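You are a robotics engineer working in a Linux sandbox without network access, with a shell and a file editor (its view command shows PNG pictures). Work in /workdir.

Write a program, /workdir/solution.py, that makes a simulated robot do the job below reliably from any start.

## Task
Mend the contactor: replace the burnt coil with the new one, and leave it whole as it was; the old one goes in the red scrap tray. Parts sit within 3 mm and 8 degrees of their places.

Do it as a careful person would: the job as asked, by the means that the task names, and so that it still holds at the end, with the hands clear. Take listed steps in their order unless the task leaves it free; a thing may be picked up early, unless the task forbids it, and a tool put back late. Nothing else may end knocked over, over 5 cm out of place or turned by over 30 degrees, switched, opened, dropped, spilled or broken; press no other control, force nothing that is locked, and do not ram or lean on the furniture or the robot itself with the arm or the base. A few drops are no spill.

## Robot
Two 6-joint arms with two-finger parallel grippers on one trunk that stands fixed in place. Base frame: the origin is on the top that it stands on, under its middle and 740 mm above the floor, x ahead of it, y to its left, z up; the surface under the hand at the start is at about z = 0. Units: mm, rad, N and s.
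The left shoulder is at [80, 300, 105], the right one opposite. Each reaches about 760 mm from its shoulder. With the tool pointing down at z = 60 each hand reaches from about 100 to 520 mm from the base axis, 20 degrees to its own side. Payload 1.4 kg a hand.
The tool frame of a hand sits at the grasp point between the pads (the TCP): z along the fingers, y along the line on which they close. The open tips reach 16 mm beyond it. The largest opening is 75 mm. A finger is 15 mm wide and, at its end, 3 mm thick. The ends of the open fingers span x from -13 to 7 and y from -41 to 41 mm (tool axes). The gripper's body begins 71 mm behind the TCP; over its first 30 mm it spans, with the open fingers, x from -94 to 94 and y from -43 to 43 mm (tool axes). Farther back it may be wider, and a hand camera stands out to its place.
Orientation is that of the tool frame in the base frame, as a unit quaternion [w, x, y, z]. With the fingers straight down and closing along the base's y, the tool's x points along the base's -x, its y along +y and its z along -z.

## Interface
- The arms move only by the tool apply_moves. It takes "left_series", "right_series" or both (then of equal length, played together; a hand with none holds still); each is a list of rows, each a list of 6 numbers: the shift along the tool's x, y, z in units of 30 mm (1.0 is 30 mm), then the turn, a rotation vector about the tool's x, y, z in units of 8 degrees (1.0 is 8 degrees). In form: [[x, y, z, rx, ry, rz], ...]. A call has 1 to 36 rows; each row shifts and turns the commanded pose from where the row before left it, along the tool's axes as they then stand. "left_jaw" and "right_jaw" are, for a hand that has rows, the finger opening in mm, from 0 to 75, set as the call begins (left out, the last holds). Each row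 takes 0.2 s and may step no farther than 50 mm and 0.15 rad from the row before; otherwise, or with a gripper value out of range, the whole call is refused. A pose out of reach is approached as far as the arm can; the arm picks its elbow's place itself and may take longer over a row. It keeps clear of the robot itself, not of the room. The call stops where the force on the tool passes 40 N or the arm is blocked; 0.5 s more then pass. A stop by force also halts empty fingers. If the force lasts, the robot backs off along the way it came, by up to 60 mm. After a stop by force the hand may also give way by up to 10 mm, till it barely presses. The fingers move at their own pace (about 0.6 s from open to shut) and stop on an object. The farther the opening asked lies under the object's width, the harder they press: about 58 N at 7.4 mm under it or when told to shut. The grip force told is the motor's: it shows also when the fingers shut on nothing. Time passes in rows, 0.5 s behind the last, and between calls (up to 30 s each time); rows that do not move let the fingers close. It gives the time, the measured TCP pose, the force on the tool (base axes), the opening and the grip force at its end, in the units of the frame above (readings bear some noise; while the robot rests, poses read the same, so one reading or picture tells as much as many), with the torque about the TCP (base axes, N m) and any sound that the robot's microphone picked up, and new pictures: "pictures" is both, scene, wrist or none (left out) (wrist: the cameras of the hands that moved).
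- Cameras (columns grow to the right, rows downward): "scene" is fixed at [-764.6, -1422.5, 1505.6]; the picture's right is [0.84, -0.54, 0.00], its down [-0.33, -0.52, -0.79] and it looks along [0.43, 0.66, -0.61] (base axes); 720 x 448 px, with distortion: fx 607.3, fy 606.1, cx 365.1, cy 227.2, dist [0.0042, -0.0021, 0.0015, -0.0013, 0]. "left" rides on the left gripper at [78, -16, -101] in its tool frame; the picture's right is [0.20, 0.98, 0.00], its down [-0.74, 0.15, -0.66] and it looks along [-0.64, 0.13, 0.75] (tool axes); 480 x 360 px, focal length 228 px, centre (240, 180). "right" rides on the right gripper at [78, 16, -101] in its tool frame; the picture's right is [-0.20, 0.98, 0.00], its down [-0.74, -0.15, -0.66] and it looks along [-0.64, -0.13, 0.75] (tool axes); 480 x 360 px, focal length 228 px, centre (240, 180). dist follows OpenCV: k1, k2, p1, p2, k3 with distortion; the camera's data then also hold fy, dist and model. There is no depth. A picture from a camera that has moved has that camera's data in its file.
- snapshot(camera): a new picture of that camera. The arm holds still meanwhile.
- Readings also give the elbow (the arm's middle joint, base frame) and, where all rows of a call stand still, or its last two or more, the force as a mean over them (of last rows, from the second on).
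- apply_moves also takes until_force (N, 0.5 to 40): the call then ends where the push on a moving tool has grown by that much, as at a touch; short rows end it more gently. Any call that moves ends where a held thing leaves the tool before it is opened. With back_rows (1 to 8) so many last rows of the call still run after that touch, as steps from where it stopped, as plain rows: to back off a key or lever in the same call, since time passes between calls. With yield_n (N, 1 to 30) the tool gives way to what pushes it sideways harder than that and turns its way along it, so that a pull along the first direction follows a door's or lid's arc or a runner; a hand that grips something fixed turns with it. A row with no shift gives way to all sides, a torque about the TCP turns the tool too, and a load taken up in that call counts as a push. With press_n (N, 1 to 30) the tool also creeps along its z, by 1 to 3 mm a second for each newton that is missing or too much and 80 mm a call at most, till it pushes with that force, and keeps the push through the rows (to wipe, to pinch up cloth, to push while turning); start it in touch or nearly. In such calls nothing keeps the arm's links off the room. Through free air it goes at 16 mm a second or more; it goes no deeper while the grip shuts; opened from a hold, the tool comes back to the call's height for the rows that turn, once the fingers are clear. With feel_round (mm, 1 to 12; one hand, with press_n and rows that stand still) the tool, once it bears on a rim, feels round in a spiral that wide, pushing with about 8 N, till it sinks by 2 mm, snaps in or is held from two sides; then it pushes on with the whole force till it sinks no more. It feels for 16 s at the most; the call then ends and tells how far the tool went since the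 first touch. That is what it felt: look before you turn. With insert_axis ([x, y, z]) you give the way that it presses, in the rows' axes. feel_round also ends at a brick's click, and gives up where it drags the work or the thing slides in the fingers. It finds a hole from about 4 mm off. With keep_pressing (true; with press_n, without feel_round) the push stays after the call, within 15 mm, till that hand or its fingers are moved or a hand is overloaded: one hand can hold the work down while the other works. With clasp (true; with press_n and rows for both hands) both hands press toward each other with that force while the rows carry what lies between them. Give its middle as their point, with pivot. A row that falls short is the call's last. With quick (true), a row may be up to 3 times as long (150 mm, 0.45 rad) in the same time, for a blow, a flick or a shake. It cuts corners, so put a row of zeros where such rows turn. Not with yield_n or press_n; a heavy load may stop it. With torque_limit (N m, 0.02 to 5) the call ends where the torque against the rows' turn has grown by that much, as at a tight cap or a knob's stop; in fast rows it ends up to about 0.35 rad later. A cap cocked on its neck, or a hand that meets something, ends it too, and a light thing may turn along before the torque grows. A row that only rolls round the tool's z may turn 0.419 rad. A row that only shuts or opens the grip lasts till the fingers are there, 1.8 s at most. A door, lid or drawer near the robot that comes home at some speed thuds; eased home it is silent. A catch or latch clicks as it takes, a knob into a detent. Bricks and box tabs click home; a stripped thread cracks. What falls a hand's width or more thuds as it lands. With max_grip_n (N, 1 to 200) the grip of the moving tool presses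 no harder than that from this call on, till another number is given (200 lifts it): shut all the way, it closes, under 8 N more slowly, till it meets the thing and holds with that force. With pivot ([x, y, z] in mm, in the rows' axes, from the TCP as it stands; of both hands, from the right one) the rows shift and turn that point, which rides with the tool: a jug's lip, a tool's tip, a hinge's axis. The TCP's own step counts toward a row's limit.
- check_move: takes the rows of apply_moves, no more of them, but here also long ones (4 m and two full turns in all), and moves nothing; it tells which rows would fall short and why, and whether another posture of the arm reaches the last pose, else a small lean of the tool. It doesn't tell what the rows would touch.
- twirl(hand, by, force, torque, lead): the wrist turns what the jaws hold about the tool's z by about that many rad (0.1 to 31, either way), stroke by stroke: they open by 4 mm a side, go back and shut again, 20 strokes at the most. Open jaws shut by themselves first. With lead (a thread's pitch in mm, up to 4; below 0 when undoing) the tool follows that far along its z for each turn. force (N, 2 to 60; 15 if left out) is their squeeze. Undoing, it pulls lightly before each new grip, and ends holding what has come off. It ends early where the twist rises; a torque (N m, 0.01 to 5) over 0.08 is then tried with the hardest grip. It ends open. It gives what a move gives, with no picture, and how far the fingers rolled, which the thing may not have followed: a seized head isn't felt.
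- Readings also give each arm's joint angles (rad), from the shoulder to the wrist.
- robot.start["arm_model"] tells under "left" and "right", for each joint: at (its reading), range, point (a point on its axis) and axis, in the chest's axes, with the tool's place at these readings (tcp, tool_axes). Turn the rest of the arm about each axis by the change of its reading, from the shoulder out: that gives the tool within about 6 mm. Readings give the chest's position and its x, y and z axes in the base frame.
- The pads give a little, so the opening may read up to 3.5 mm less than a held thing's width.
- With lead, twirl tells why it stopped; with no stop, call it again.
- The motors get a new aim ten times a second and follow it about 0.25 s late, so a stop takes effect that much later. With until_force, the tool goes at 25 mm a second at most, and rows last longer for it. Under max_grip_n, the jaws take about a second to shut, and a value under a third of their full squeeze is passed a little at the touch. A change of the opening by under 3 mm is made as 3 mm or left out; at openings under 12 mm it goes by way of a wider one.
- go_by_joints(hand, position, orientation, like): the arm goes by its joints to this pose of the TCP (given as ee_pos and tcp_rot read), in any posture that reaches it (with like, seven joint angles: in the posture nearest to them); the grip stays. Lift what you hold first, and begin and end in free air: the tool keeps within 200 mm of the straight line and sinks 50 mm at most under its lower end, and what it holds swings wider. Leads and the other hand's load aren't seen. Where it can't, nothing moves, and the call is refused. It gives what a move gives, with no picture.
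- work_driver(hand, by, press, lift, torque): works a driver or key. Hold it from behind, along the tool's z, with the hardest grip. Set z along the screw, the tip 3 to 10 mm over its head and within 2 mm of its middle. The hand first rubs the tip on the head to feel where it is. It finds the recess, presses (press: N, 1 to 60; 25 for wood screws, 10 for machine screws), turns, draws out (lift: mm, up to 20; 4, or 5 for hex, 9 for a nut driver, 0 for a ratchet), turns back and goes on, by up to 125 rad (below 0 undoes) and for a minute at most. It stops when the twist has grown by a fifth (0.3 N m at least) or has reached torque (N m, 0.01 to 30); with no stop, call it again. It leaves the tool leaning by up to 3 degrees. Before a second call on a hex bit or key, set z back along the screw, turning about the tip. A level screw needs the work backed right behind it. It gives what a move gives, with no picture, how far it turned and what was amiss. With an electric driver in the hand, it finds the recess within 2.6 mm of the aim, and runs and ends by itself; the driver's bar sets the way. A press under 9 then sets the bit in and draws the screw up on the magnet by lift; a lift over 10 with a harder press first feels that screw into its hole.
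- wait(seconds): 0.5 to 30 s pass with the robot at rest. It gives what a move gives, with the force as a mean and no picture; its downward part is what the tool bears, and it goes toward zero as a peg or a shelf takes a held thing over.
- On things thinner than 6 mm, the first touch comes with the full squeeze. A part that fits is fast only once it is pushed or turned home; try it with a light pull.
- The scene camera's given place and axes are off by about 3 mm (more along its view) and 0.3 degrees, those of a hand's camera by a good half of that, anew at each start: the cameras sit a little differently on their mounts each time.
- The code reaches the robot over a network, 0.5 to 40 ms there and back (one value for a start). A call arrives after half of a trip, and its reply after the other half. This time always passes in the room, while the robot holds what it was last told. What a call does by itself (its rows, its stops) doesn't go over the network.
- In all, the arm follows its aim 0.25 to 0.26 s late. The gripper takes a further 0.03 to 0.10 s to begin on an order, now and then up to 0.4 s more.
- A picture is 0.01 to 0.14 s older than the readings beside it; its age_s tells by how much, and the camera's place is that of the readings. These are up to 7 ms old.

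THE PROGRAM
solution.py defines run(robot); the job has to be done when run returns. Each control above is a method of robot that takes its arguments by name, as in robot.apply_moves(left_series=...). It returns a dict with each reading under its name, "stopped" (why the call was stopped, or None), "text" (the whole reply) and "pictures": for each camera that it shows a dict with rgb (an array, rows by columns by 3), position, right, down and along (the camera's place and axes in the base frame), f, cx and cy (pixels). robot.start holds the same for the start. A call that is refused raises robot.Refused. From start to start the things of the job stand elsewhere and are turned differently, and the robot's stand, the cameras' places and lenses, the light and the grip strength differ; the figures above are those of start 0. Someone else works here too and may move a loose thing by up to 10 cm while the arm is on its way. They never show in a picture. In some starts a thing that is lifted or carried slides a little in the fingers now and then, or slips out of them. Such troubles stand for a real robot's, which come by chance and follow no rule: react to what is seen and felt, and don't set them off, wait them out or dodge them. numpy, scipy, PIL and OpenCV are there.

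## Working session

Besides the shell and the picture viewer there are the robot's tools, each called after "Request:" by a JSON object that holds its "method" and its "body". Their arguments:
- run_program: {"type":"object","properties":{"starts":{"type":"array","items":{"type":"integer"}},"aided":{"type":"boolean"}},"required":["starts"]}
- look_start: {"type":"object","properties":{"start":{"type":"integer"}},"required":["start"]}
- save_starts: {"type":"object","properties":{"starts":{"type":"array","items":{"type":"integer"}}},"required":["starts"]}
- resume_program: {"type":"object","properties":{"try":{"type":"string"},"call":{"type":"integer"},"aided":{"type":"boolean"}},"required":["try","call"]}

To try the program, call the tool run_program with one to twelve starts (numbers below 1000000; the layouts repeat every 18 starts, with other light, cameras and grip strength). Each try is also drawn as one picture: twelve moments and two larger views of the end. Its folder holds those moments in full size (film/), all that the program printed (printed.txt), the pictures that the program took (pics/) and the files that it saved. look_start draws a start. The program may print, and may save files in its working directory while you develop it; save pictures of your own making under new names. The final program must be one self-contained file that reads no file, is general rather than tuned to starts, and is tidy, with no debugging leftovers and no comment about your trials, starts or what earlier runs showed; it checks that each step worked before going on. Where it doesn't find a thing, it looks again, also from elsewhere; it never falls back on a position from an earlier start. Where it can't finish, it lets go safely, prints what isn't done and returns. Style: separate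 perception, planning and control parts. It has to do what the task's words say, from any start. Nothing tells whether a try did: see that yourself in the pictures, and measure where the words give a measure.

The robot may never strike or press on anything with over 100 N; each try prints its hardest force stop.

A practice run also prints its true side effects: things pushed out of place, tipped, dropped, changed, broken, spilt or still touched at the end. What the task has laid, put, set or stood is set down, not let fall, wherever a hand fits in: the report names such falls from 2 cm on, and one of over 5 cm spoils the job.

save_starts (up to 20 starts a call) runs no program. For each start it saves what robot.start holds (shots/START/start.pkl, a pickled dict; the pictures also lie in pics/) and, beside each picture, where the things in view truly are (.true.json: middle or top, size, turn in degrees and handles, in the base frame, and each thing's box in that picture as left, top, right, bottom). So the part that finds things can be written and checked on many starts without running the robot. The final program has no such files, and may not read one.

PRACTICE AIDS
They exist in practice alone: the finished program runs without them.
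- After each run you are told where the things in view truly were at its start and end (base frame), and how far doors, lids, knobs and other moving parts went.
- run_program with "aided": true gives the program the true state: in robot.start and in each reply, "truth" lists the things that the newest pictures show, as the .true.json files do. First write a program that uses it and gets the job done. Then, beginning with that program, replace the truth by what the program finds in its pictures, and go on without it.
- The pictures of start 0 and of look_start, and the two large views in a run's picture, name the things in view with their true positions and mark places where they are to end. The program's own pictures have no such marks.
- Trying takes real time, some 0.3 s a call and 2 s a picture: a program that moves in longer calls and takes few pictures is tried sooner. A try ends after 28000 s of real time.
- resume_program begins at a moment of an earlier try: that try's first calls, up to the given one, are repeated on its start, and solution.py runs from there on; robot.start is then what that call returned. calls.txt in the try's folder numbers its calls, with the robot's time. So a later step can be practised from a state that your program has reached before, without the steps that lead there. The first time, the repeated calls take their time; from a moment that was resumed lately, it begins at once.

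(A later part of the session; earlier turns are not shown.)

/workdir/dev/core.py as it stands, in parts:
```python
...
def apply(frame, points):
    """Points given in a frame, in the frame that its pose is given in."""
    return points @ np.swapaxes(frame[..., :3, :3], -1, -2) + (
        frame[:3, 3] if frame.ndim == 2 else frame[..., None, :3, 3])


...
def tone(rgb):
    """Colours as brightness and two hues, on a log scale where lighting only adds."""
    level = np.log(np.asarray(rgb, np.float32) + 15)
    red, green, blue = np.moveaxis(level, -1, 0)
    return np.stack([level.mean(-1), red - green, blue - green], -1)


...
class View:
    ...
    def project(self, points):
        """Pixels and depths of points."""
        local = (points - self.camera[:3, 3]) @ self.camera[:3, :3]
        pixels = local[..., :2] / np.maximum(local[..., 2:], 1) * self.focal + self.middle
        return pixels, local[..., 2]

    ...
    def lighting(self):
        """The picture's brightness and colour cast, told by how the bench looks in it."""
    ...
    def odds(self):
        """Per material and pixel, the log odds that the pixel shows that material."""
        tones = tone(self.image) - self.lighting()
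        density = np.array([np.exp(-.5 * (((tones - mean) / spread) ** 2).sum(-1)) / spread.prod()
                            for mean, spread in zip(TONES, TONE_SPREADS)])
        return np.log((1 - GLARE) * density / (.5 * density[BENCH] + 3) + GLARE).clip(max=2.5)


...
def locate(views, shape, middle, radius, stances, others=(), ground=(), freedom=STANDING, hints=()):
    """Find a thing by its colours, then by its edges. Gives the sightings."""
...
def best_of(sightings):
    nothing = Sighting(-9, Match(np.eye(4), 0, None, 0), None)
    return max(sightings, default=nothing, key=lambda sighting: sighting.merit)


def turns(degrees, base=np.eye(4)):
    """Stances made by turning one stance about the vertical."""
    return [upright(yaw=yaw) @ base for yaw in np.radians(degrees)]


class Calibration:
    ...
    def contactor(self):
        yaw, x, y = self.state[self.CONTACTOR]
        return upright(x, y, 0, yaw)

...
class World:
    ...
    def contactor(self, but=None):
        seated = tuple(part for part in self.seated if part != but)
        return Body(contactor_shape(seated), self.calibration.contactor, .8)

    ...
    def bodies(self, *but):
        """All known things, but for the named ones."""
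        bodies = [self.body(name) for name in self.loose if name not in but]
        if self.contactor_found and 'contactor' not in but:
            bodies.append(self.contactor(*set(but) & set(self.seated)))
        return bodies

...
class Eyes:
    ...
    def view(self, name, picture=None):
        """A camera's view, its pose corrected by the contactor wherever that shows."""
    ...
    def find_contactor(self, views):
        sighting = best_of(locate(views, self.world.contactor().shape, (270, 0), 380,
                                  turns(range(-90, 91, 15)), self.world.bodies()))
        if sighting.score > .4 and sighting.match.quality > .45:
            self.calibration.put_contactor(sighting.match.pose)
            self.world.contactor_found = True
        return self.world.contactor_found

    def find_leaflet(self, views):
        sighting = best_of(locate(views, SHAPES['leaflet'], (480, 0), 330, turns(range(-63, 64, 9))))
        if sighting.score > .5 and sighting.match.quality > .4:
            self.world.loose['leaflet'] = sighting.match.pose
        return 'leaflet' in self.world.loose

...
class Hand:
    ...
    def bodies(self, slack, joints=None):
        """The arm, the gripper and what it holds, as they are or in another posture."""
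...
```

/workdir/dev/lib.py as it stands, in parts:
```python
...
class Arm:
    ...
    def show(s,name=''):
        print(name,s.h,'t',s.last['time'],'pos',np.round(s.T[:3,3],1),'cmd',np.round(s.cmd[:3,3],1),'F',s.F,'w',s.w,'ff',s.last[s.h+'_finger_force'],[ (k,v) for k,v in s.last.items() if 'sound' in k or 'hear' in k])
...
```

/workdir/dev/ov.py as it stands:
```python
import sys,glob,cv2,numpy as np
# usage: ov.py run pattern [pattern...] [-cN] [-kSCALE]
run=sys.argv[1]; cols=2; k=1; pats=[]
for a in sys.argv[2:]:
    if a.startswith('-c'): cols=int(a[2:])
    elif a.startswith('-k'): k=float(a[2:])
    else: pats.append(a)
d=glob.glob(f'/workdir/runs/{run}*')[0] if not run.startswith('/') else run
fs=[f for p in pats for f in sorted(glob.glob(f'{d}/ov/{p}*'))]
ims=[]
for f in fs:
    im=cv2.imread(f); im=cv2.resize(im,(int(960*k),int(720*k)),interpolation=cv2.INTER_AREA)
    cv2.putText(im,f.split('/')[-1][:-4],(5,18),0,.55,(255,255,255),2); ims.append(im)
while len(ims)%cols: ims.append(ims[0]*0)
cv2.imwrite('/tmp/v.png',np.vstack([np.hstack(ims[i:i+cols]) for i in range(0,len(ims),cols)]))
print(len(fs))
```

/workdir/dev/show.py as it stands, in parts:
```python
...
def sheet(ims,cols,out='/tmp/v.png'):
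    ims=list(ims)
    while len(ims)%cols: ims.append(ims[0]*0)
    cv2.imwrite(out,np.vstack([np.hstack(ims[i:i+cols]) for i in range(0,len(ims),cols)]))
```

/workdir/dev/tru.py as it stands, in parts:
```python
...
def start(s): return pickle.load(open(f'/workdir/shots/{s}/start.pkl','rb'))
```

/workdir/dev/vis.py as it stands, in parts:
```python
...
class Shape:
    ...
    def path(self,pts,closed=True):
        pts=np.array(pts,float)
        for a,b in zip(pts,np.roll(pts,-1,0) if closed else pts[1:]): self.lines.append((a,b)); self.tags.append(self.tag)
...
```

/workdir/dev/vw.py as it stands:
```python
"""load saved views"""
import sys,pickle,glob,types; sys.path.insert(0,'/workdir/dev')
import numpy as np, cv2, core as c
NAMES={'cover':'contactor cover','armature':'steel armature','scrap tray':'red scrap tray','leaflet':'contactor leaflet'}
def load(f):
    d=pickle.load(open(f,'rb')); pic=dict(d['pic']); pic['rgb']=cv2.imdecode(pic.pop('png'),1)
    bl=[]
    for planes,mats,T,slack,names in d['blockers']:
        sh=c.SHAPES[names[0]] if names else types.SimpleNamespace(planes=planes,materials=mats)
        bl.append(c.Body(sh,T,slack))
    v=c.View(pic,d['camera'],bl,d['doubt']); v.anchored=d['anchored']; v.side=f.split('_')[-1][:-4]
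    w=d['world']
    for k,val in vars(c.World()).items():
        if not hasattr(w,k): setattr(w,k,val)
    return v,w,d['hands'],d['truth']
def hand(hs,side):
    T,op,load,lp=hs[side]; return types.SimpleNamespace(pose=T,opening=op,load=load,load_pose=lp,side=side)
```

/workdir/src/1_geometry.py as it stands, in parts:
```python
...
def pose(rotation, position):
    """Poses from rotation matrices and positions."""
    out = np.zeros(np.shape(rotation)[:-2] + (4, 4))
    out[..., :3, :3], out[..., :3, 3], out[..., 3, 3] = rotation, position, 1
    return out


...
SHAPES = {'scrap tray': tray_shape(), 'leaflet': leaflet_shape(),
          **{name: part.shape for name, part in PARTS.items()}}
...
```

```bash
cd /workdir; dev/lg 019_start7 38 200 220 | grep -v -E "move |view |None|feasible (left|right)" | head -70
```

```text
[ 38] locate new coil r220 merit 0.0 score 0.00 q 0.00 n 0 [135.25 226.13 -5.64] yaw -16.2 tilt 26.6 ERR [111.34 143.64 -7.17] yaw 6.8 5.6s
[ 38] > look_round 0
[ 46] locate new coil r220 merit 0.7 score 0.00 q 0.31 n 20 [-21.36 23.39 40.17] yaw -16.5 tilt 73.2 ERR [-43.68 -78.86 20.82] yaw 6.5 5.1s
[ 46] locate new coil r50 merit 0.0 score 0.00 q 0.00 n 0 [175.3 -3.51 60.03] yaw 133.5 tilt 72.1 ERR [166.12 -82.08 40.41] yaw -23.5 3.5s
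[ 46] locate new coil r50 merit 0.0 score 0.00 q 0.00 n 0 [189.37 7.82 48.94] yaw 133.9 tilt 8.9 ERR [170.74 -82.08 48.84] yaw -23.1 3.4s
[ 46] locate new coil r50 merit -0.0 score -0.22 q 0.10 n 13 [202.05 5.81 78.36] yaw 139.1 tilt 23.1 ERR [186.83 -85.69 77.22] yaw -17.9 3.5s
[ 46] > look_round 0
[ 55] locate new coil r220 merit 5.7 score 2.77 q 0.71 n 94 [18.3 84.77 34.65] yaw -111.7 tilt 4.0 ERR [-2.74 -3.08 4.61] yaw 1.3 6.6s
[ 55] locate new coil r50 merit 0.0 score 0.00 q 0.00 n 0 [ 219.22 -112.14 100.93] yaw -157.8 tilt 29.8 ERR [ 197.82 -192.78 72.85] yaw -44.8 3.3s
[ 55] locate new coil r50 merit 0.0 score 0.00 q 0.00 n 0 [ 203.25 -110.29 92.22] yaw -16.2 tilt 26.6 ERR [ 179.34 -192.78 90.7 ] yaw 6.8 3.3s
[ 55] > bring new coil bench
[ 55] > take new coil bench
[ 55] > approach new coil bench
[ 55] transfers ['new coil', 'bench'] 6 plans 1.4s
[ 55] plan cost 36.4 left w38 grip-tilt 150 bench target [251.95 113.45 28.62] yaw -150.0 tilt 78.5
[ 55] plan cost 37.8 right w38 grip-tilt 150 bench target [266.73 117.86 28.62] yaw 30.0 tilt 78.5
[ 57] check left hand would fall short: row 11 (row 11: the arm would meet the robot's body; short by 23.0 mm and 0.0 rad; another posture of the arm reaches the last pose)
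[ 57] NOT feasible
[ 58] check right hand would fall short: row 11 (row 11: the arm would meet the robot's body; short by 16.0 mm and 0.0 rad; another posture of the arm reaches the last pose)
[ 58] NOT feasible
[ 59] check right hand would fall short: row 11 (row 11: the arm would meet the robot's body; short by 16.0 mm and 0.0 rad; another posture of the arm reaches the last pose)
[ 59] NOT feasible
[ 60] check left hand would fall short: row 11 (row 11: the arm would meet the robot's body; short by 23.0 mm and 0.0 rad; another posture of the arm reaches the last pose)
[ 60] NOT feasible
[ 61] check right hand would fall short: row 11 (row 11: the arm would meet the robot's body; short by 16.0 mm and 0.0 rad; another posture of the arm reaches the last pose)
[ 61] NOT feasible
[ 62] check right hand would fall short: row 11 (row 11: the arm would meet the robot's body; short by 16.0 mm and 0.0 rad; another posture of the arm reaches the last pose)
[ 62] NOT feasible
[ 62] TROUBLE Trouble('no hand can take the new coil to the bench')
[ 62] > recover
[ 62] > back_off left
[ 63] > rise -30.81968619276148
[ 63] > back_off right
[ 64] > rise -24.250796141244166
[ 64] > bring new coil bench
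[ 64] > take new coil bench
[ 64] > approach new coil bench
[ 64] transfers ['new coil', 'bench'] 6 plans 1.1s
[ 64] plan cost 36.4 left w38 grip-tilt 150 bench target [251.95 113.45 28.62] yaw -150.0 tilt 78.5
[ 64] plan cost 37.8 right w38 grip-tilt 150 bench target [266.73 117.86 28.62] yaw 30.0 tilt 78.5
[ 65] check left hand would fall short: row 11 (row 11: the arm would meet the robot's body; short by 23.0 mm and 0.0 rad; another posture of the arm reaches the last pose)
[ 65] NOT feasible
[ 66] check right hand would fall short: row 11 (row 11: the arm would meet the robot's body; short by 17.0 mm and 0.0 rad; another posture of the arm reaches the last pose)
[ 66] NOT feasible
[ 67] check right hand would fall short: row 11 (row 11: the arm would meet the robot's body; short by 17.0 mm and 0.0 rad; another posture of the arm reaches the last pose)
[ 67] NOT feasible
[ 68] check left hand would fall short: row 11 (row 11: the arm would meet the robot's body; short by 23.0 mm and 0.0 rad; another posture of the arm reaches the last pose)
[ 68] NOT feasible
[ 69] check right hand would fall short: row 11 (row 11: the arm would meet the robot's body; short by 17.0 mm and 0.0 rad; another posture of the arm reaches the last pose)
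[ 69] NOT feasible
[ 70] check right hand would fall short: row 11 (row 11: the arm would meet the robot's body; short by 17.0 mm and 0.0 rad; another posture of the arm reaches the last pose)
[ 70] NOT feasible
[ 70] TROUBLE Trouble('no hand can take the new coil to the bench')
[ 70] > recover
[ 70] > back_off left
[ 71] > rise -30.494379640360478
[ 71] > back_off right
[ 72] > rise -24.25050555645734
[ 72] > bring new coil bench
[ 72] > take new coil bench
[ 72] > approach new coil bench
[ 72] transfers ['new coil', 'bench'] 6 plans 1.1s
[ 72] plan cost 36.7 left w38 grip-tilt 150 bench target [251.95 113.45 28.62] yaw -150.0 tilt 78.5
[ 72] plan cost 38.4 right w38 grip-tilt 135 bench target [266.85 87.65 25.64] yaw 30.0 tilt 85.0
[ 73] check left hand would fall short: row 11 (row 11: the arm would meet the robot's body; short by 23.0 mm and 0.0 rad; another posture of the arm reaches the last pose)
[ 73] NOT feasible
[ 74] check right hand would fall short: row 11 (row 11: the arm would meet the robot's body; short by 17.0 mm and 0.0 rad; another posture of the arm reaches the last pose)
[ 74] NOT feasible
[ 75] check right hand would fall short: row 11 (row 11: the arm would meet the robot's body; short by 17.0 mm and 0.0 rad; another posture of the arm reaches the last pose)
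[ 75] NOT feasible
```

```bash
cd /workdir; python dev/ov.py 019_start3 160_seated 179_held 189_held 216_held -c2 -k0.85
```

```text
4
```

View /tmp/v.png

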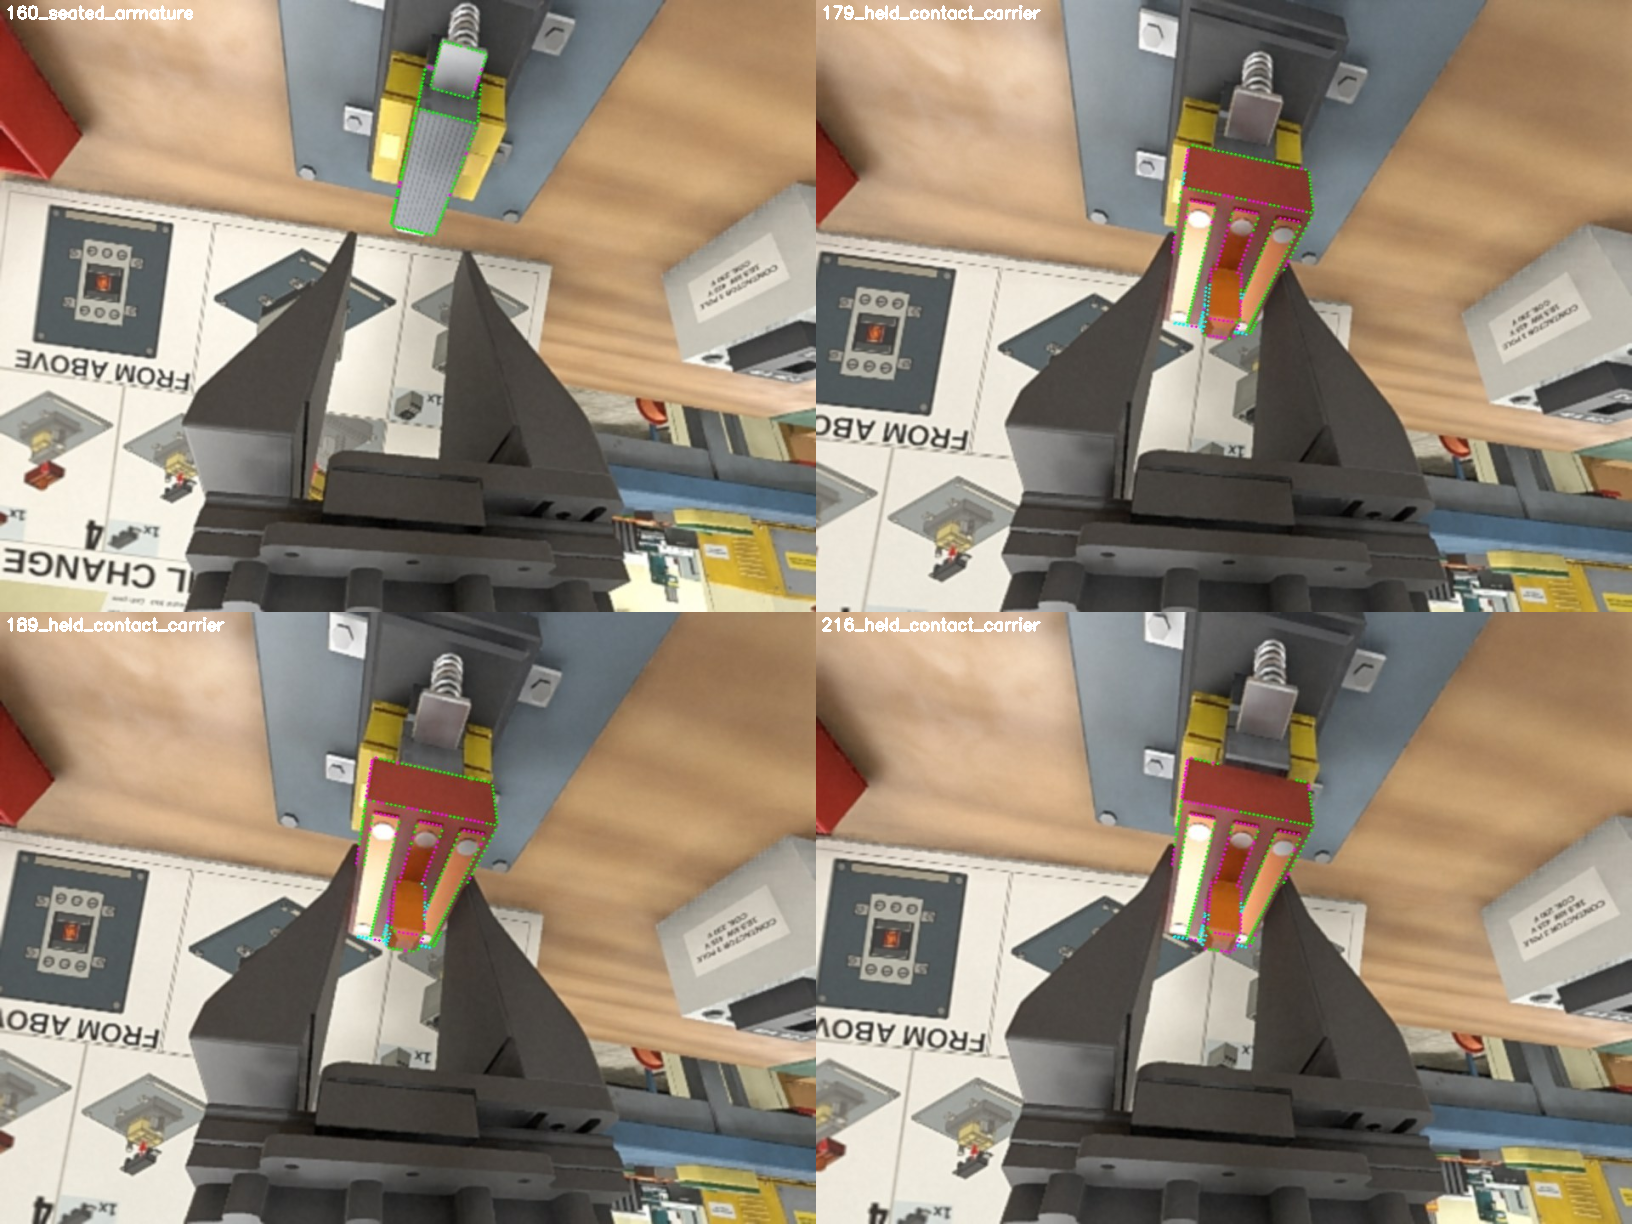

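```bash
cd /workdir; cat > dev/crop.py <<'EOF'
import sys,glob,cv2,numpy as np
# crop.py run x0 y0 x1 y1 scale cols patterns...
run=sys.argv[1]; x0,y0,x1,y1=map(int,sys.argv[2:6]); k=float(sys.argv[6]); cols=int(sys.argv[7])
d=glob.glob(f'/workdir/runs/{run}*')[0]
fs=[f for p in sys.argv[8:] for f in sorted(glob.glob(f'{d}/ov/{p}*'))]
ims=[]
for f in fs:
    im=cv2.resize(cv2.imread(f)[y0:y1,x0:x1],None,fx=k,fy=k,interpolation=cv2.INTER_CUBIC)
    cv2.putText(im,f.split('/')[-1][:-4],(5,18),0,.55,(255,255,255),2); ims.append(im)
while len(ims)%cols: ims.append(ims[0]*0)
cv2.imwrite('/tmp/v.png',np.vstack([np.hstack(ims[i:i+cols]) for i in range(0,len(ims),cols)]))
EOF
python dev/crop.py 019_start3 400 60 660 440 1.7 4 071_held 129_refine 136_held 142_held
```

```text
(no output)
```

View /tmp/v.png

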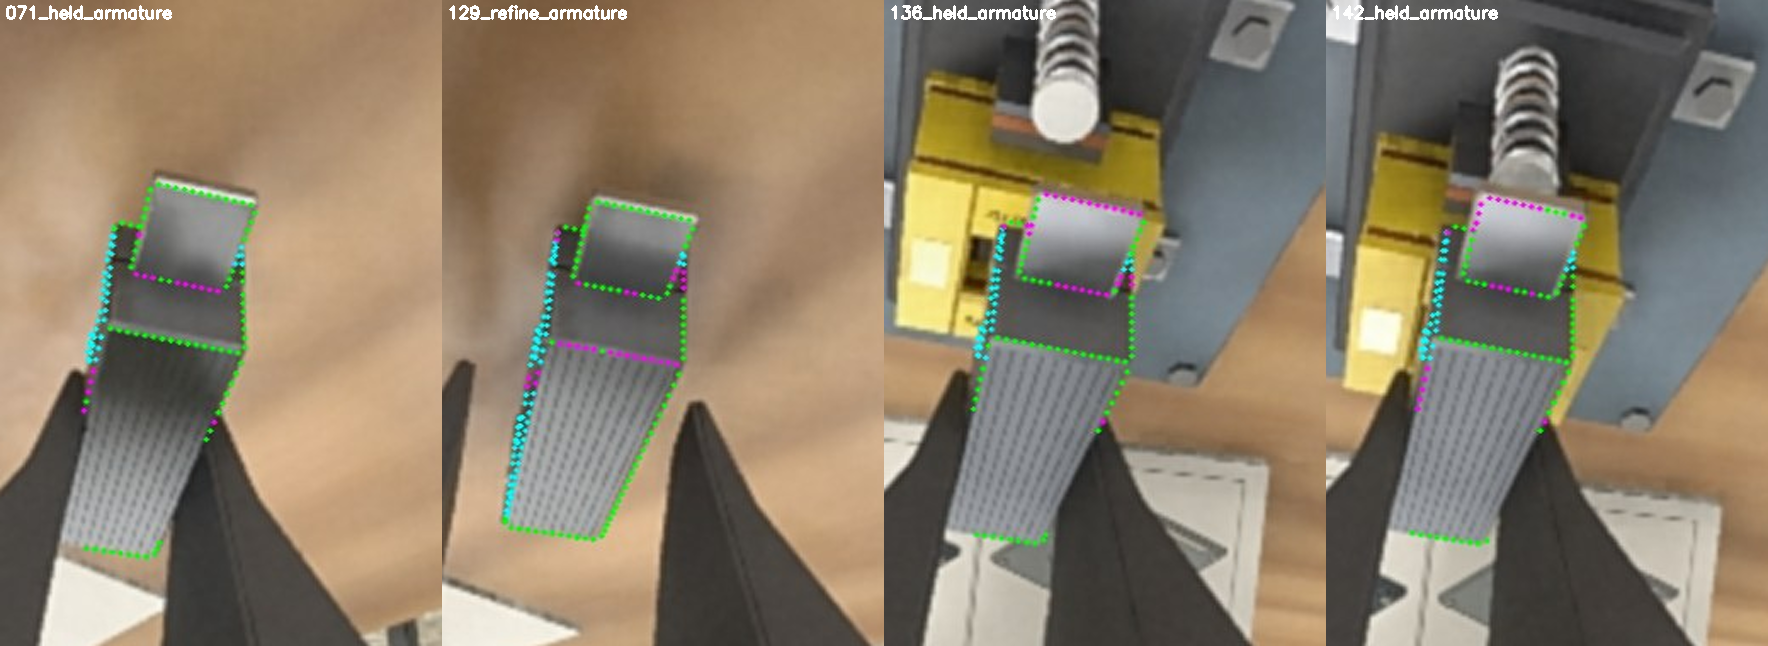

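```bash
cd /workdir; cat > /tmp/z.py <<'EOF'
import sys; sys.path.insert(0,'/workdir/dev')
import vw,glob,cv2,numpy as np,core as c,show
ims=[]
for f in ['019_start3/vw/065_left','019_start3/vw/071_left','019_start3/vw/129_left','019_start3/vw/142_left','014_start8','014_start12/vw/057_right','014_start12/vw/062_right']:
    if '/' not in f: continue
    v,w,hs,tr=vw.load('/workdir/runs/'+f+'.pkl')
    import pickle; d=pickle.load(open('/workdir/runs/'+f+'.pkl','rb')); rgb=cv2.imdecode(d['pic']['png'],1)
    print(f,tr.get('steel armature'))
    T=hs[v.side][0]; p=v.project(c.apply(T,np.array([[12,0,5.]])))[0][0].astype(int)
    im=rgb[p[1]-95:p[1]+75,p[0]-45:p[0]+45,::-1]
    ims.append(cv2.resize(im,None,fx=3.4,fy=3.4,interpolation=cv2.INTER_CUBIC))
show.sheet(ims,6)
EOF
python /tmp/z.py
```

```text
019_start3/vw/065_left {'name': 'steel armature', 'centre': [299.0, 51.0, 67.0], 'size': [20.0, 88.0, 23.0], 'yaw': -90.0, 'tilt': 0, 'foot_top_z': [55.0, 78.0]}
019_start3/vw/071_left {'name': 'steel armature', 'centre': [513.0, 287.0, 40.0], 'size': [20.0, 88.0, 23.0], 'yaw': -151.0, 'tilt': 1, 'foot_top_z': [28.0, 53.0]}
019_start3/vw/129_left {'name': 'steel armature', 'centre': [513.0, 287.0, 12.0], 'size': [20.0, 88.0, 23.0], 'yaw': -146.0, 'tilt': 0, 'foot_top_z': [0.0, 23.0]}
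019_start3/vw/142_left {'name': 'steel armature', 'centre': [294.0, 49.0, 80.0], 'size': [20.0, 88.0, 23.0], 'yaw': -90.0, 'tilt': 2, 'foot_top_z': [67.0, 93.0]}
014_start12/vw/057_right {'name': 'steel armature', 'centre': [200.0, -100.0, 67.0], 'size': [20.0, 88.0, 23.0], 'yaw': -90.0, 'tilt': 0, 'foot_top_z': [55.0, 78.0]}
014_start12/vw/062_right {'name': 'steel armature', 'centre': [263.0, 106.0, 33.0], 'size': [20.0, 88.0, 23.0], 'yaw': -30.0, 'tilt': 2, 'foot_top_z': [21.0, 46.0]}
```

View /tmp/v.png

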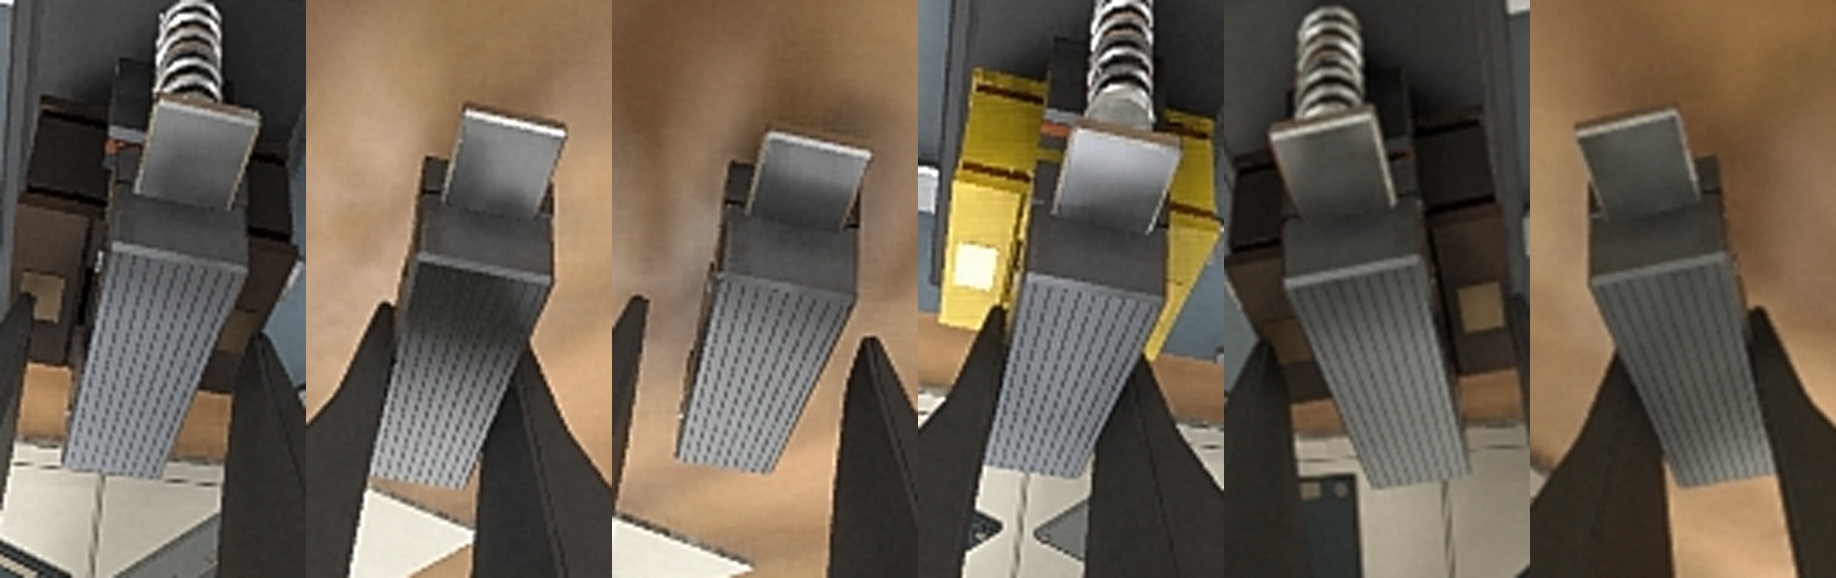

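```bash
cd /workdir; ls runs/019_start7/ov | head -30 | tr '\n' ' '; python dev/ov.py 019_start7 005_view_scene 005_view_left 005_loc_new 055_loc_new_coil_220 -c2 -k0.85
```

```text
000_loc_leaflet_330_0.jpg 005_loc_contactor_380_0.jpg 005_loc_leaflet_330_0.jpg 005_loc_new_coil_420_0.jpg 005_loc_scrap_tray_420_0.jpg 005_view_left.jpg 005_view_right.jpg 005_view_scene.jpg 009_view_left.jpg 012_view_left.jpg 013_loc_new_coil_220_2.jpg 013_view_scene.jpg 017_view_right.jpg 021_view_left.jpg 022_loc_new_coil_220_2.jpg 022_view_scene.jpg 026_view_right.jpg 029_view_right.jpg 030_loc_new_coil_220_2.jpg 030_view_scene.jpg 034_view_left.jpg 037_view_left.jpg 038_loc_new_coil_220_2.jpg 038_view_scene.jpg 042_view_right.jpg 045_view_right.jpg 046_loc_new_coil_220_2.jpg 046_loc_new_coil_50_30.jpg 046_loc_new_coil_50_58.jpg 046_loc_new_coil_50_86.jpg 4
```

View /tmp/v.png

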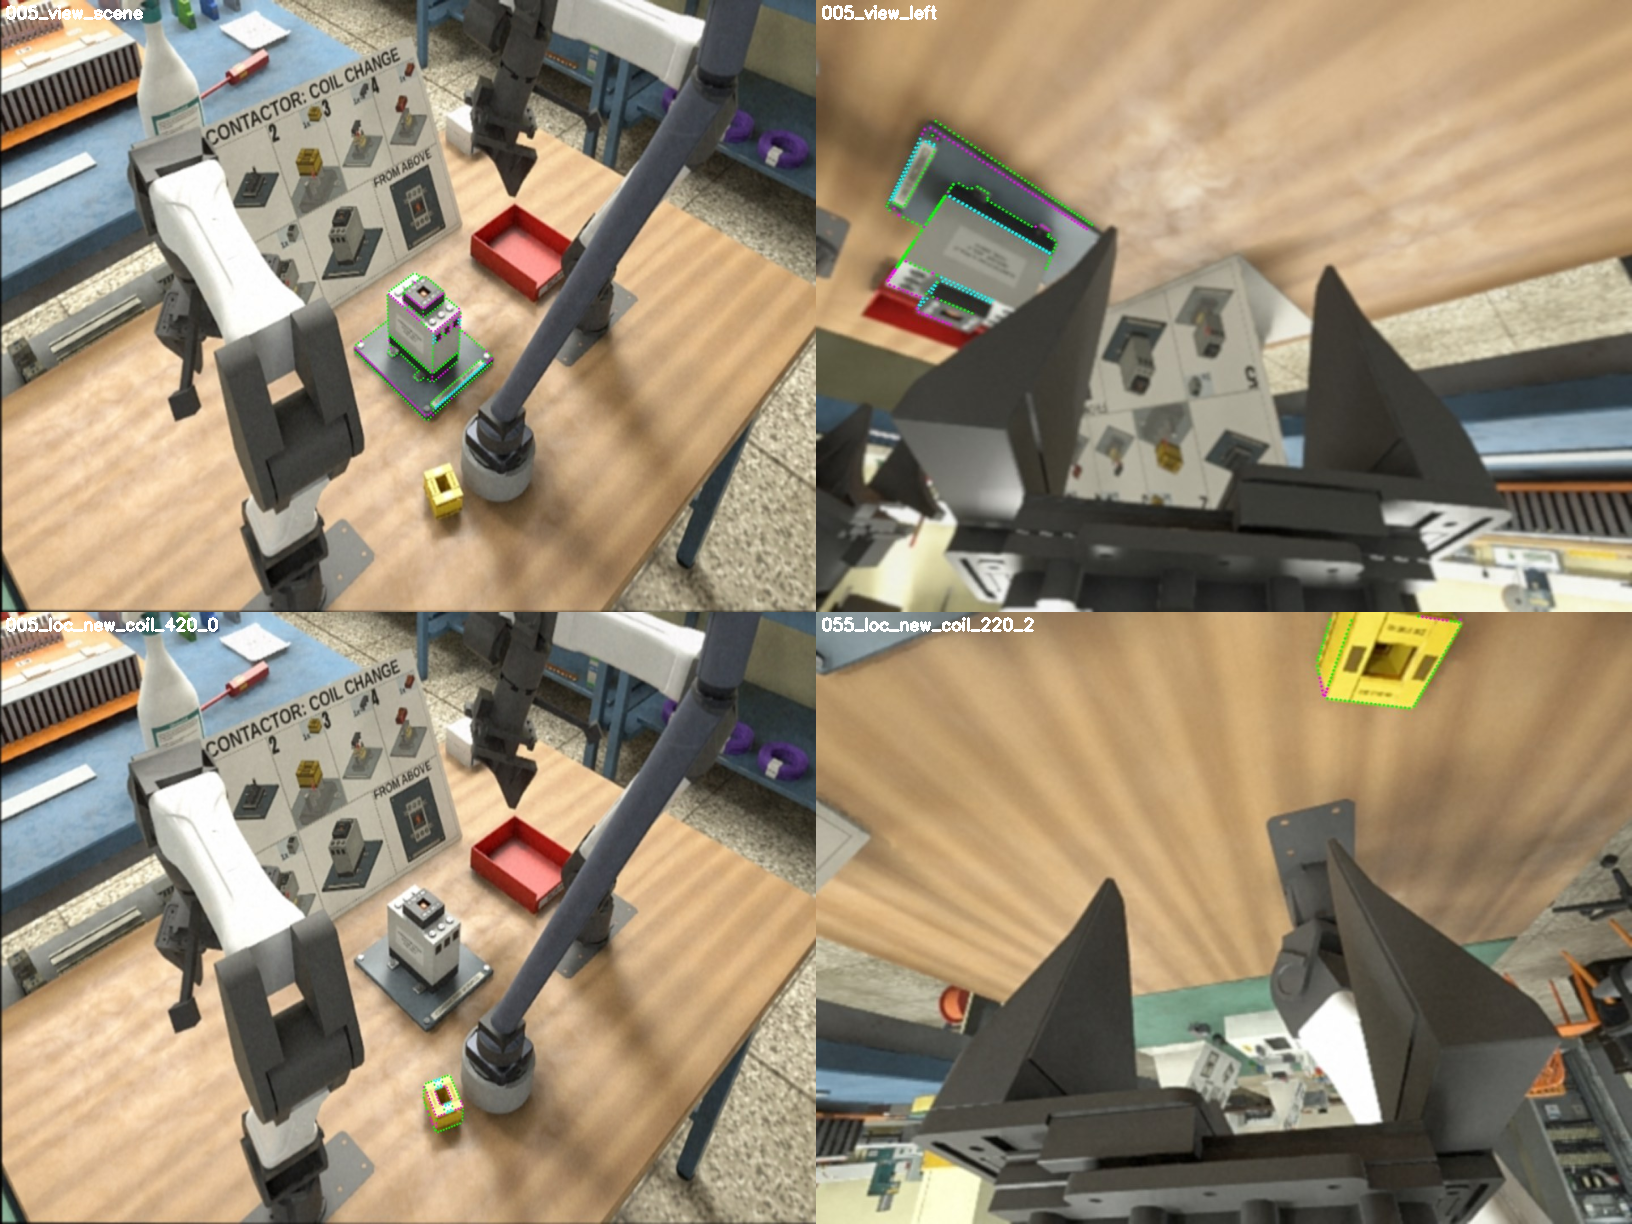

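```bash
cd /workdir; grep -n -A16 "^MATERIALS" dev/old/src_014/1_geometry.py; cat > dev/startcheck.py <<'EOF'
import sys,pickle,json,glob,types,time; sys.path.insert(0,'/workdir/dev')
import numpy as np, core as c
np.set_printoptions(precision=1,suppress=True,linewidth=200)
NAMES={'cover':'contactor cover','armature':'steel armature','scrap tray':'red scrap tray','leaflet':'contactor leaflet'}
def job(s):
    st=pickle.load(open(f'/workdir/shots/{s}/start.pkl','rb'))
    truth={}
    for f in glob.glob(f'/workdir/shots/{s}/**/*.true.json',recursive=True):
        d=json.load(open(f))
        for t in (d if isinstance(d,list) else d.get('things',[])):
            if 'centre' in t or 'middle' in t: truth[t['name']]=t
    return c.Job(types.SimpleNamespace(start=st,Refused=Exception)),st,truth
if __name__=='__main__':
    for s in map(int,sys.argv[1:]):
        j,st,truth=job(s); e,w=j.eyes,j.world; P=st['pictures']
        e.find_leaflet([e.view(n,p) for n,p in P.items()])
        views=[e.view(n,p) for n,p in P.items()]
        if not e.find_contactor(views): print(s,'no contactor'); continue
        views=[e.view(n,p) for n,p in P.items()]
        out=[f'{s:2d}']
        for name in ('scrap tray','new coil'):
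            ss=c.locate(views,c.SHAPES[name],w.calibration.contactor[:3,3],420,c.turns(range(0,180,15)),w.bodies(name))
            t=truth.get(NAMES.get(name,name)); ctr=np.array(t['centre'] if t and 'centre' in t else t['middle'] if t else [9e3]*3)
            good=[x for x in ss if np.linalg.norm((x.match.pose[:3,3]-ctr)[:2])<25]; bad=[x for x in ss if x not in good] if 0 else [x for x in ss if np.linalg.norm((x.match.pose[:3,3]-ctr)[:2])>=25]
            g,b=c.best_of(good),c.best_of(bad)
            out.append(f'{name}: good {g.merit:4.1f} (s {g.score:4.1f} q {g.match.quality:.2f} n {g.match.support:3.0f}) bad {b.merit:4.1f}')
            if g.merit>2: w.put(name,g.match.pose)
        print(' | '.join(out),flush=True)
EOF
ls shots/0 shots/0/pics; head -c 600 shots/0/pics/*scene.true.json
```

```text
120:MATERIALS = {
121-    'bench': ((194, 149, 108), .4, .08),
122-    'plate': ((106, 112, 114), .3, .045),
123-    'paper': ((200, 189, 172), .3, .04),
124-    'black': ((58, 55, 53), .5, .05),
125-    'steel': ((140, 135, 130), .75, .09),
126-    'grey': ((165, 158, 147), .3, .04),
127-    'red': ((135, 53, 40), .35, .15),
128-    'tray': ((154, 41, 34), .45, .22),
129-    'copper': ((205, 117, 73), .5, .22),
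130-    'yellow': ((190, 155, 42), .4, .2),
131-    'burnt': ((48, 40, 34), .5, .06),
132-    'hole': ((22, 20, 19), .6, .06),
133-    'brass': ((125, 105, 55), .7, .3),
134-}
135-BENCH = 0
136-GLOSSY = ('steel', 'copper', 'brass')
shots/0:
pics
start.pkl

shots/0/pics:
000_left.json
000_left.png
000_left.true.json
000_right.json
000_right.png
000_right.true.json
000_scene.json
000_scene.png
000_scene.true.json
{"time_s": 0.0, "things": [{"name": "new coil", "centre": [80.0, 145.0, 15.0], "size": [46.0, 38.0, 30.0], "yaw": 36.0, "tilt": 0, "foot_top_z": [0.0, 30.0], "box": [323, 244, 335, 258]}, {"name": "contactor cover", "centre": [300.0, 50.0, 70.0], "size": [58.0, 100.0, 88.0], "yaw": -90.0, "tilt": 0, "foot_top_z": [26.0, 114.0], "box": [374, 220, 405, 252]}, {"name": "red scrap tray", "top": [320.0, -220.0, 3.0], "size": [112.0, 142.0], "yaw": -90.0}, {"name": "red scrap tray", "centre": [320.0, -220.0, 20.0], "size": [120.0, 150.0, 40.0], "yaw": -90.0, "tilt": 0, "foot_top_z": [0.0, 40.0], "bo
```

```bash
cd /workdir; export OMP_NUM_THREADS=1 OPENBLAS_NUM_THREADS=1; (python dev/startcheck.py $(seq 0 2 53) > /tmp/a.txt 2>&1 &  python dev/startcheck.py $(seq 1 2 53) > /tmp/b.txt 2>&1; wait); sort -n /tmp/a.txt /tmp/b.txt
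```

```text
 0 | scrap tray: good  3.9 (s  1.0 q 0.60 n 142) bad  2.7 | new coil: good  1.6 (s  0.4 q 0.68 n  12) bad -9.0
 1 | scrap tray: good  7.0 (s  2.2 q 0.91 n 229) bad -9.0 | new coil: good  2.1 (s  0.4 q 0.61 n  25) bad -9.0
 2 | scrap tray: good  5.8 (s  1.1 q 0.89 n 224) bad -9.0 | new coil: good  2.7 (s  0.7 q 0.52 n  56) bad -9.0
 3 | scrap tray: good  6.9 (s  2.2 q 0.88 n 218) bad -9.0 | new coil: good  4.2 (s  1.4 q 0.65 n  73) bad -9.0
 4 | scrap tray: good  2.6 (s  0.5 q 0.43 n 152) bad  0.5 | new coil: good  2.2 (s  0.1 q 0.50 n  74) bad  0.0
 5 | scrap tray: good  5.3 (s  1.9 q 0.65 n 227) bad  4.2 | new coil: good  4.2 (s  1.7 q 0.59 n  77) bad -9.0
 6 | scrap tray: good  6.5 (s  1.9 q 0.86 n 216) bad -9.0 | new coil: good  2.4 (s  0.5 q 0.59 n  35) bad -9.0
 7 | scrap tray: good -9.0 (s -9.0 q 0.00 n   0) bad  1.4 | new coil: good -9.0 (s -9.0 q 0.00 n   0) bad  0.0
 8 | scrap tray: good  5.5 (s  1.2 q 0.80 n 276) bad -9.0 | new coil: good  2.8 (s  0.8 q 0.47 n  74) bad -9.0
 9 | scrap tray: good  5.3 (s  0.6 q 0.89 n 218) bad -9.0 | new coil: good  2.6 (s  0.8 q 0.47 n  60) bad -9.0
10 | scrap tray: good  5.3 (s  0.7 q 0.88 n 216) bad -9.0 | new coil: good  3.3 (s  1.3 q 0.49 n  61) bad -9.0
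11 | scrap tray: good  5.4 (s  2.2 q 0.63 n 166) bad -9.0 | new coil: good  3.0 (s  0.7 q 0.56 n  67) bad -9.0
12 | scrap tray: good  6.1 (s  2.2 q 0.73 n 224) bad -9.0 | new coil: good  3.5 (s  1.2 q 0.53 n  75) bad -9.0
13 | scrap tray: good  4.9 (s  0.7 q 0.84 n 148) bad  1.0 | new coil: good  5.0 (s  1.8 q 0.67 n 107) bad -9.0
14 | scrap tray: good -9.0 (s -9.0 q 0.00 n   0) bad  0.0 | new coil: good  3.1 (s  0.6 q 0.55 n  95) bad -9.0
15 | scrap tray: good  5.7 (s  1.7 q 0.77 n 174) bad  4.3 | new coil: good  3.1 (s  1.0 q 0.53 n  62) bad -9.0
16 | scrap tray: good  6.4 (s  2.0 q 0.83 n 236) bad -9.0 | new coil: good  3.5 (s  1.2 q 0.53 n  73) bad -9.0
17 | scrap tray: good  6.9 (s  2.7 q 0.82 n 260) bad -9.0 | new coil: good  4.7 (s  1.8 q 0.65 n  89) bad -9.0
18 | scrap tray: good  6.4 (s  2.1 q 0.82 n 219) bad -9.0 | new coil: good  3.7 (s  1.3 q 0.62 n  58) bad -9.0
19 | scrap tray: good  4.7 (s  0.6 q 0.78 n 216) bad  2.7 | new coil: good  3.6 (s  1.3 q 0.56 n  68) bad -9.0
20 | scrap tray: good  5.4 (s  1.1 q 0.81 n 222) bad -9.0 | new coil: good  3.4 (s  1.3 q 0.63 n  37) bad -9.0
21 | scrap tray: good  6.5 (s  1.9 q 0.87 n 224) bad -9.0 | new coil: good  3.1 (s  0.9 q 0.52 n  70) bad -9.0
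22 | scrap tray: good  6.0 (s  2.0 q 0.80 n 157) bad  4.3 | new coil: good  3.5 (s  1.2 q 0.59 n  58) bad -9.0
23 | scrap tray: good  5.8 (s  2.0 q 0.71 n 220) bad -9.0 | new coil: good  3.4 (s  1.3 q 0.50 n  74) bad -9.0
24 | scrap tray: good  6.5 (s  1.9 q 0.88 n 216) bad -9.0 | new coil: good  0.9 (s  0.1 q 0.57 n  10) bad -9.0
25 | scrap tray: good  7.0 (s  2.7 q 0.87 n 180) bad -9.0 | new coil: good  3.6 (s  1.3 q 0.58 n  57) bad -9.0
26 | scrap tray: good -9.0 (s -9.0 q 0.00 n   0) bad  1.8 | new coil: good  2.8 (s  0.8 q 0.60 n  40) bad -9.0
27 | scrap tray: good  6.8 (s  2.3 q 0.86 n 218) bad -9.0 | new coil: good -9.0 (s -9.0 q 0.00 n   0) bad  0.0
28 | scrap tray: good  5.5 (s  0.6 q 0.94 n 216) bad -9.0 | new coil: good  1.6 (s  0.3 q 0.34 n  49) bad -9.0
29 | scrap tray: good  5.5 (s  1.9 q 0.70 n 168) bad -9.0 | new coil: good  2.3 (s  0.7 q 0.49 n  38) bad -9.0
30 | scrap tray: good  6.4 (s  2.4 q 0.75 n 228) bad -9.0 | new coil: good  2.7 (s  0.9 q 0.44 n  71) bad -9.0
31 | scrap tray: good  3.6 (s  0.3 q 0.66 n 146) bad  1.1 | new coil: good  4.7 (s  1.9 q 0.61 n  93) bad -9.0
32 | scrap tray: good  4.3 (s  0.8 q 0.65 n 249) bad -9.0 | new coil: good  2.3 (s  0.3 q 0.45 n  78) bad -9.0
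33 | scrap tray: good  5.2 (s  1.6 q 0.68 n 200) bad  1.6 | new coil: good  3.2 (s  1.3 q 0.59 n  38) bad -9.0
34 | scrap tray: good  5.8 (s  1.3 q 0.85 n 238) bad -9.0 | new coil: good  2.6 (s  0.5 q 0.49 n  72) bad -9.0
35 | scrap tray: good  6.9 (s  2.4 q 0.83 n 260) bad  3.3 | new coil: good  4.0 (s  1.1 q 0.64 n  93) bad -9.0
36 | scrap tray: good  6.4 (s  1.9 q 0.86 n 220) bad  4.7 | new coil: good  3.7 (s  1.1 q 0.61 n  72) bad -9.0
37 | scrap tray: good  4.6 (s  2.0 q 0.53 n 122) bad -9.0 | new coil: good  2.9 (s  1.1 q 0.47 n  47) bad -9.0
38 | scrap tray: good  5.6 (s  1.3 q 0.83 n 176) bad -9.0 | new coil: good  3.2 (s  0.8 q 0.63 n  58) bad -9.0
39 | scrap tray: good  5.8 (s  1.3 q 0.84 n 219) bad -9.0 | new coil: good  3.0 (s  1.3 q 0.57 n  29) bad -9.0
40 | scrap tray: good  5.8 (s  1.6 q 0.84 n 152) bad -9.0 | new coil: good  3.4 (s  1.1 q 0.58 n  58) bad -9.0
41 | scrap tray: good  5.3 (s  1.7 q 0.68 n 226) bad  4.4 | new coil: good  3.5 (s  1.5 q 0.55 n  50) bad -9.0
42 | scrap tray: good  6.5 (s  1.7 q 0.92 n 216) bad -9.0 | new coil: good  2.5 (s  0.5 q 0.50 n  59) bad -9.0
43 | scrap tray: good  5.8 (s  1.9 q 0.77 n 178) bad -9.0 | new coil: good  2.7 (s  0.9 q 0.47 n  58) bad -9.0
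44 | scrap tray: good  5.7 (s  1.6 q 0.76 n 277) bad -9.0 | new coil: good  2.0 (s  0.5 q 0.46 n  36) bad -9.0
45 | scrap tray: good  4.9 (s  0.8 q 0.79 n 223) bad -9.0 | new coil: good  3.6 (s  1.3 q 0.56 n  62) bad -9.0
46 | scrap tray: good  5.7 (s  1.7 q 0.76 n 216) bad -9.0 | new coil: good  2.0 (s  0.3 q 0.73 n  19) bad -9.0
47 | scrap tray: good  5.4 (s  1.9 q 0.67 n 185) bad  4.0 | new coil: good  3.0 (s  0.8 q 0.52 n  68) bad -9.0
48 | scrap tray: good  6.1 (s  2.1 q 0.75 n 228) bad  3.6 | new coil: good  3.1 (s  0.8 q 0.52 n  81) bad -9.0
49 | scrap tray: good  5.1 (s  0.7 q 0.88 n 147) bad -9.0 | new coil: good  4.8 (s  1.9 q 0.61 n 106) bad -9.0
50 | scrap tray: good  6.0 (s  2.5 q 0.65 n 253) bad -9.0 | new coil: good  4.4 (s  1.5 q 0.64 n  94) bad -9.0
51 | scrap tray: good  5.9 (s  1.6 q 0.83 n 175) bad  1.6 | new coil: good  3.8 (s  1.5 q 0.59 n  58) bad -9.0
52 | scrap tray: good  6.5 (s  2.1 q 0.83 n 233) bad -9.0 | new coil: good  3.5 (s  1.2 q 0.56 n  57) bad -9.0
53 no contactor
```

```bash
cd /workdir; cat > /tmp/y.py <<'EOF'
import sys; sys.path.insert(0,'/workdir/dev')
from startcheck import *
import cv2,show
ims=[]
for s in [7,4,28,32,44,27,13,17,34,42,46,1]:
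    j,st,truth=job(s); v=j.eyes.view('scene',st['pictures']['scene'])
    t=truth['new coil']; b=json.load(open(f'/workdir/shots/{s}/pics/000_scene.true.json'))['things']; b=[x for x in b if x['name']=='new coil']
    if not b: continue
    x0,y0,x1,y1=b[0]['box']; cx,cy=(x0+x1)//2,(y0+y1)//2; r=22
    raw=np.asarray(st['pictures']['scene']['rgb'])[cy-r:cy+r,cx-r:cx+r,::-1]
    o=v.odds[list(c.MATERIALS).index('yellow'),cy-r:cy+r,cx-r:cx+r]
    oi=cv2.applyColorMap(((o+2.5)/5*255).clip(0,255).astype(np.uint8),cv2.COLORMAP_JET)
    tn=c.tone(v.image[cy-3:cy+6,cx-4:cx+5]).reshape(-1,3)-v.lighting()-c.TONES[9]
    print(s,v.lighting().round(2),np.percentile(tn,[15,50,85],axis=0).T.round(2).tolist())
    ims.append(cv2.resize(np.hstack([raw,oi]),None,fx=6,fy=6,interpolation=cv2.INTER_NEAREST))
show.sheet(ims,3)
print(c.TONES[9]-c.TONES[0])
EOF
python /tmp/y.py
```

```text
7 [ 0.1 -0.1  0.1] [[-0.92, 0.55, 0.68], [-0.14, -0.12, 0.11], [0.06, 0.69, 0.98]]
4 [ 0.1 -0.   0. ] [[-0.98, 0.48, 0.6], [-0.12, -0.1, 0.11], [0.09, 0.58, 0.66]]
28 [ 0.1  0.  -0. ] [[-0.18, 0.07, 0.44], [-0.15, -0.05, 0.04], [-0.1, 0.37, 0.56]]
32 [ 0.1 -0.1  0.1] [[-0.87, 0.38, 0.5], [-0.12, -0.1, 0.09], [-0.04, 0.43, 0.52]]
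44 [-0.2  0.  -0.1] [[0.01, 0.5, 0.6], [-0.1, -0.08, -0.01], [0.16, 0.35, 0.43]]Traceback (most recent call last):
  File "/tmp/y.py", line 7, in <module>
    t=truth['new coil']; b=json.load(open(f'/workdir/shots/{s}/pics/000_scene.true.json'))['things']; b=[x for x in b if x['name']=='new coil']
      ~~~~~^^^^^^^^^^^^
KeyError: 'new coil'
```

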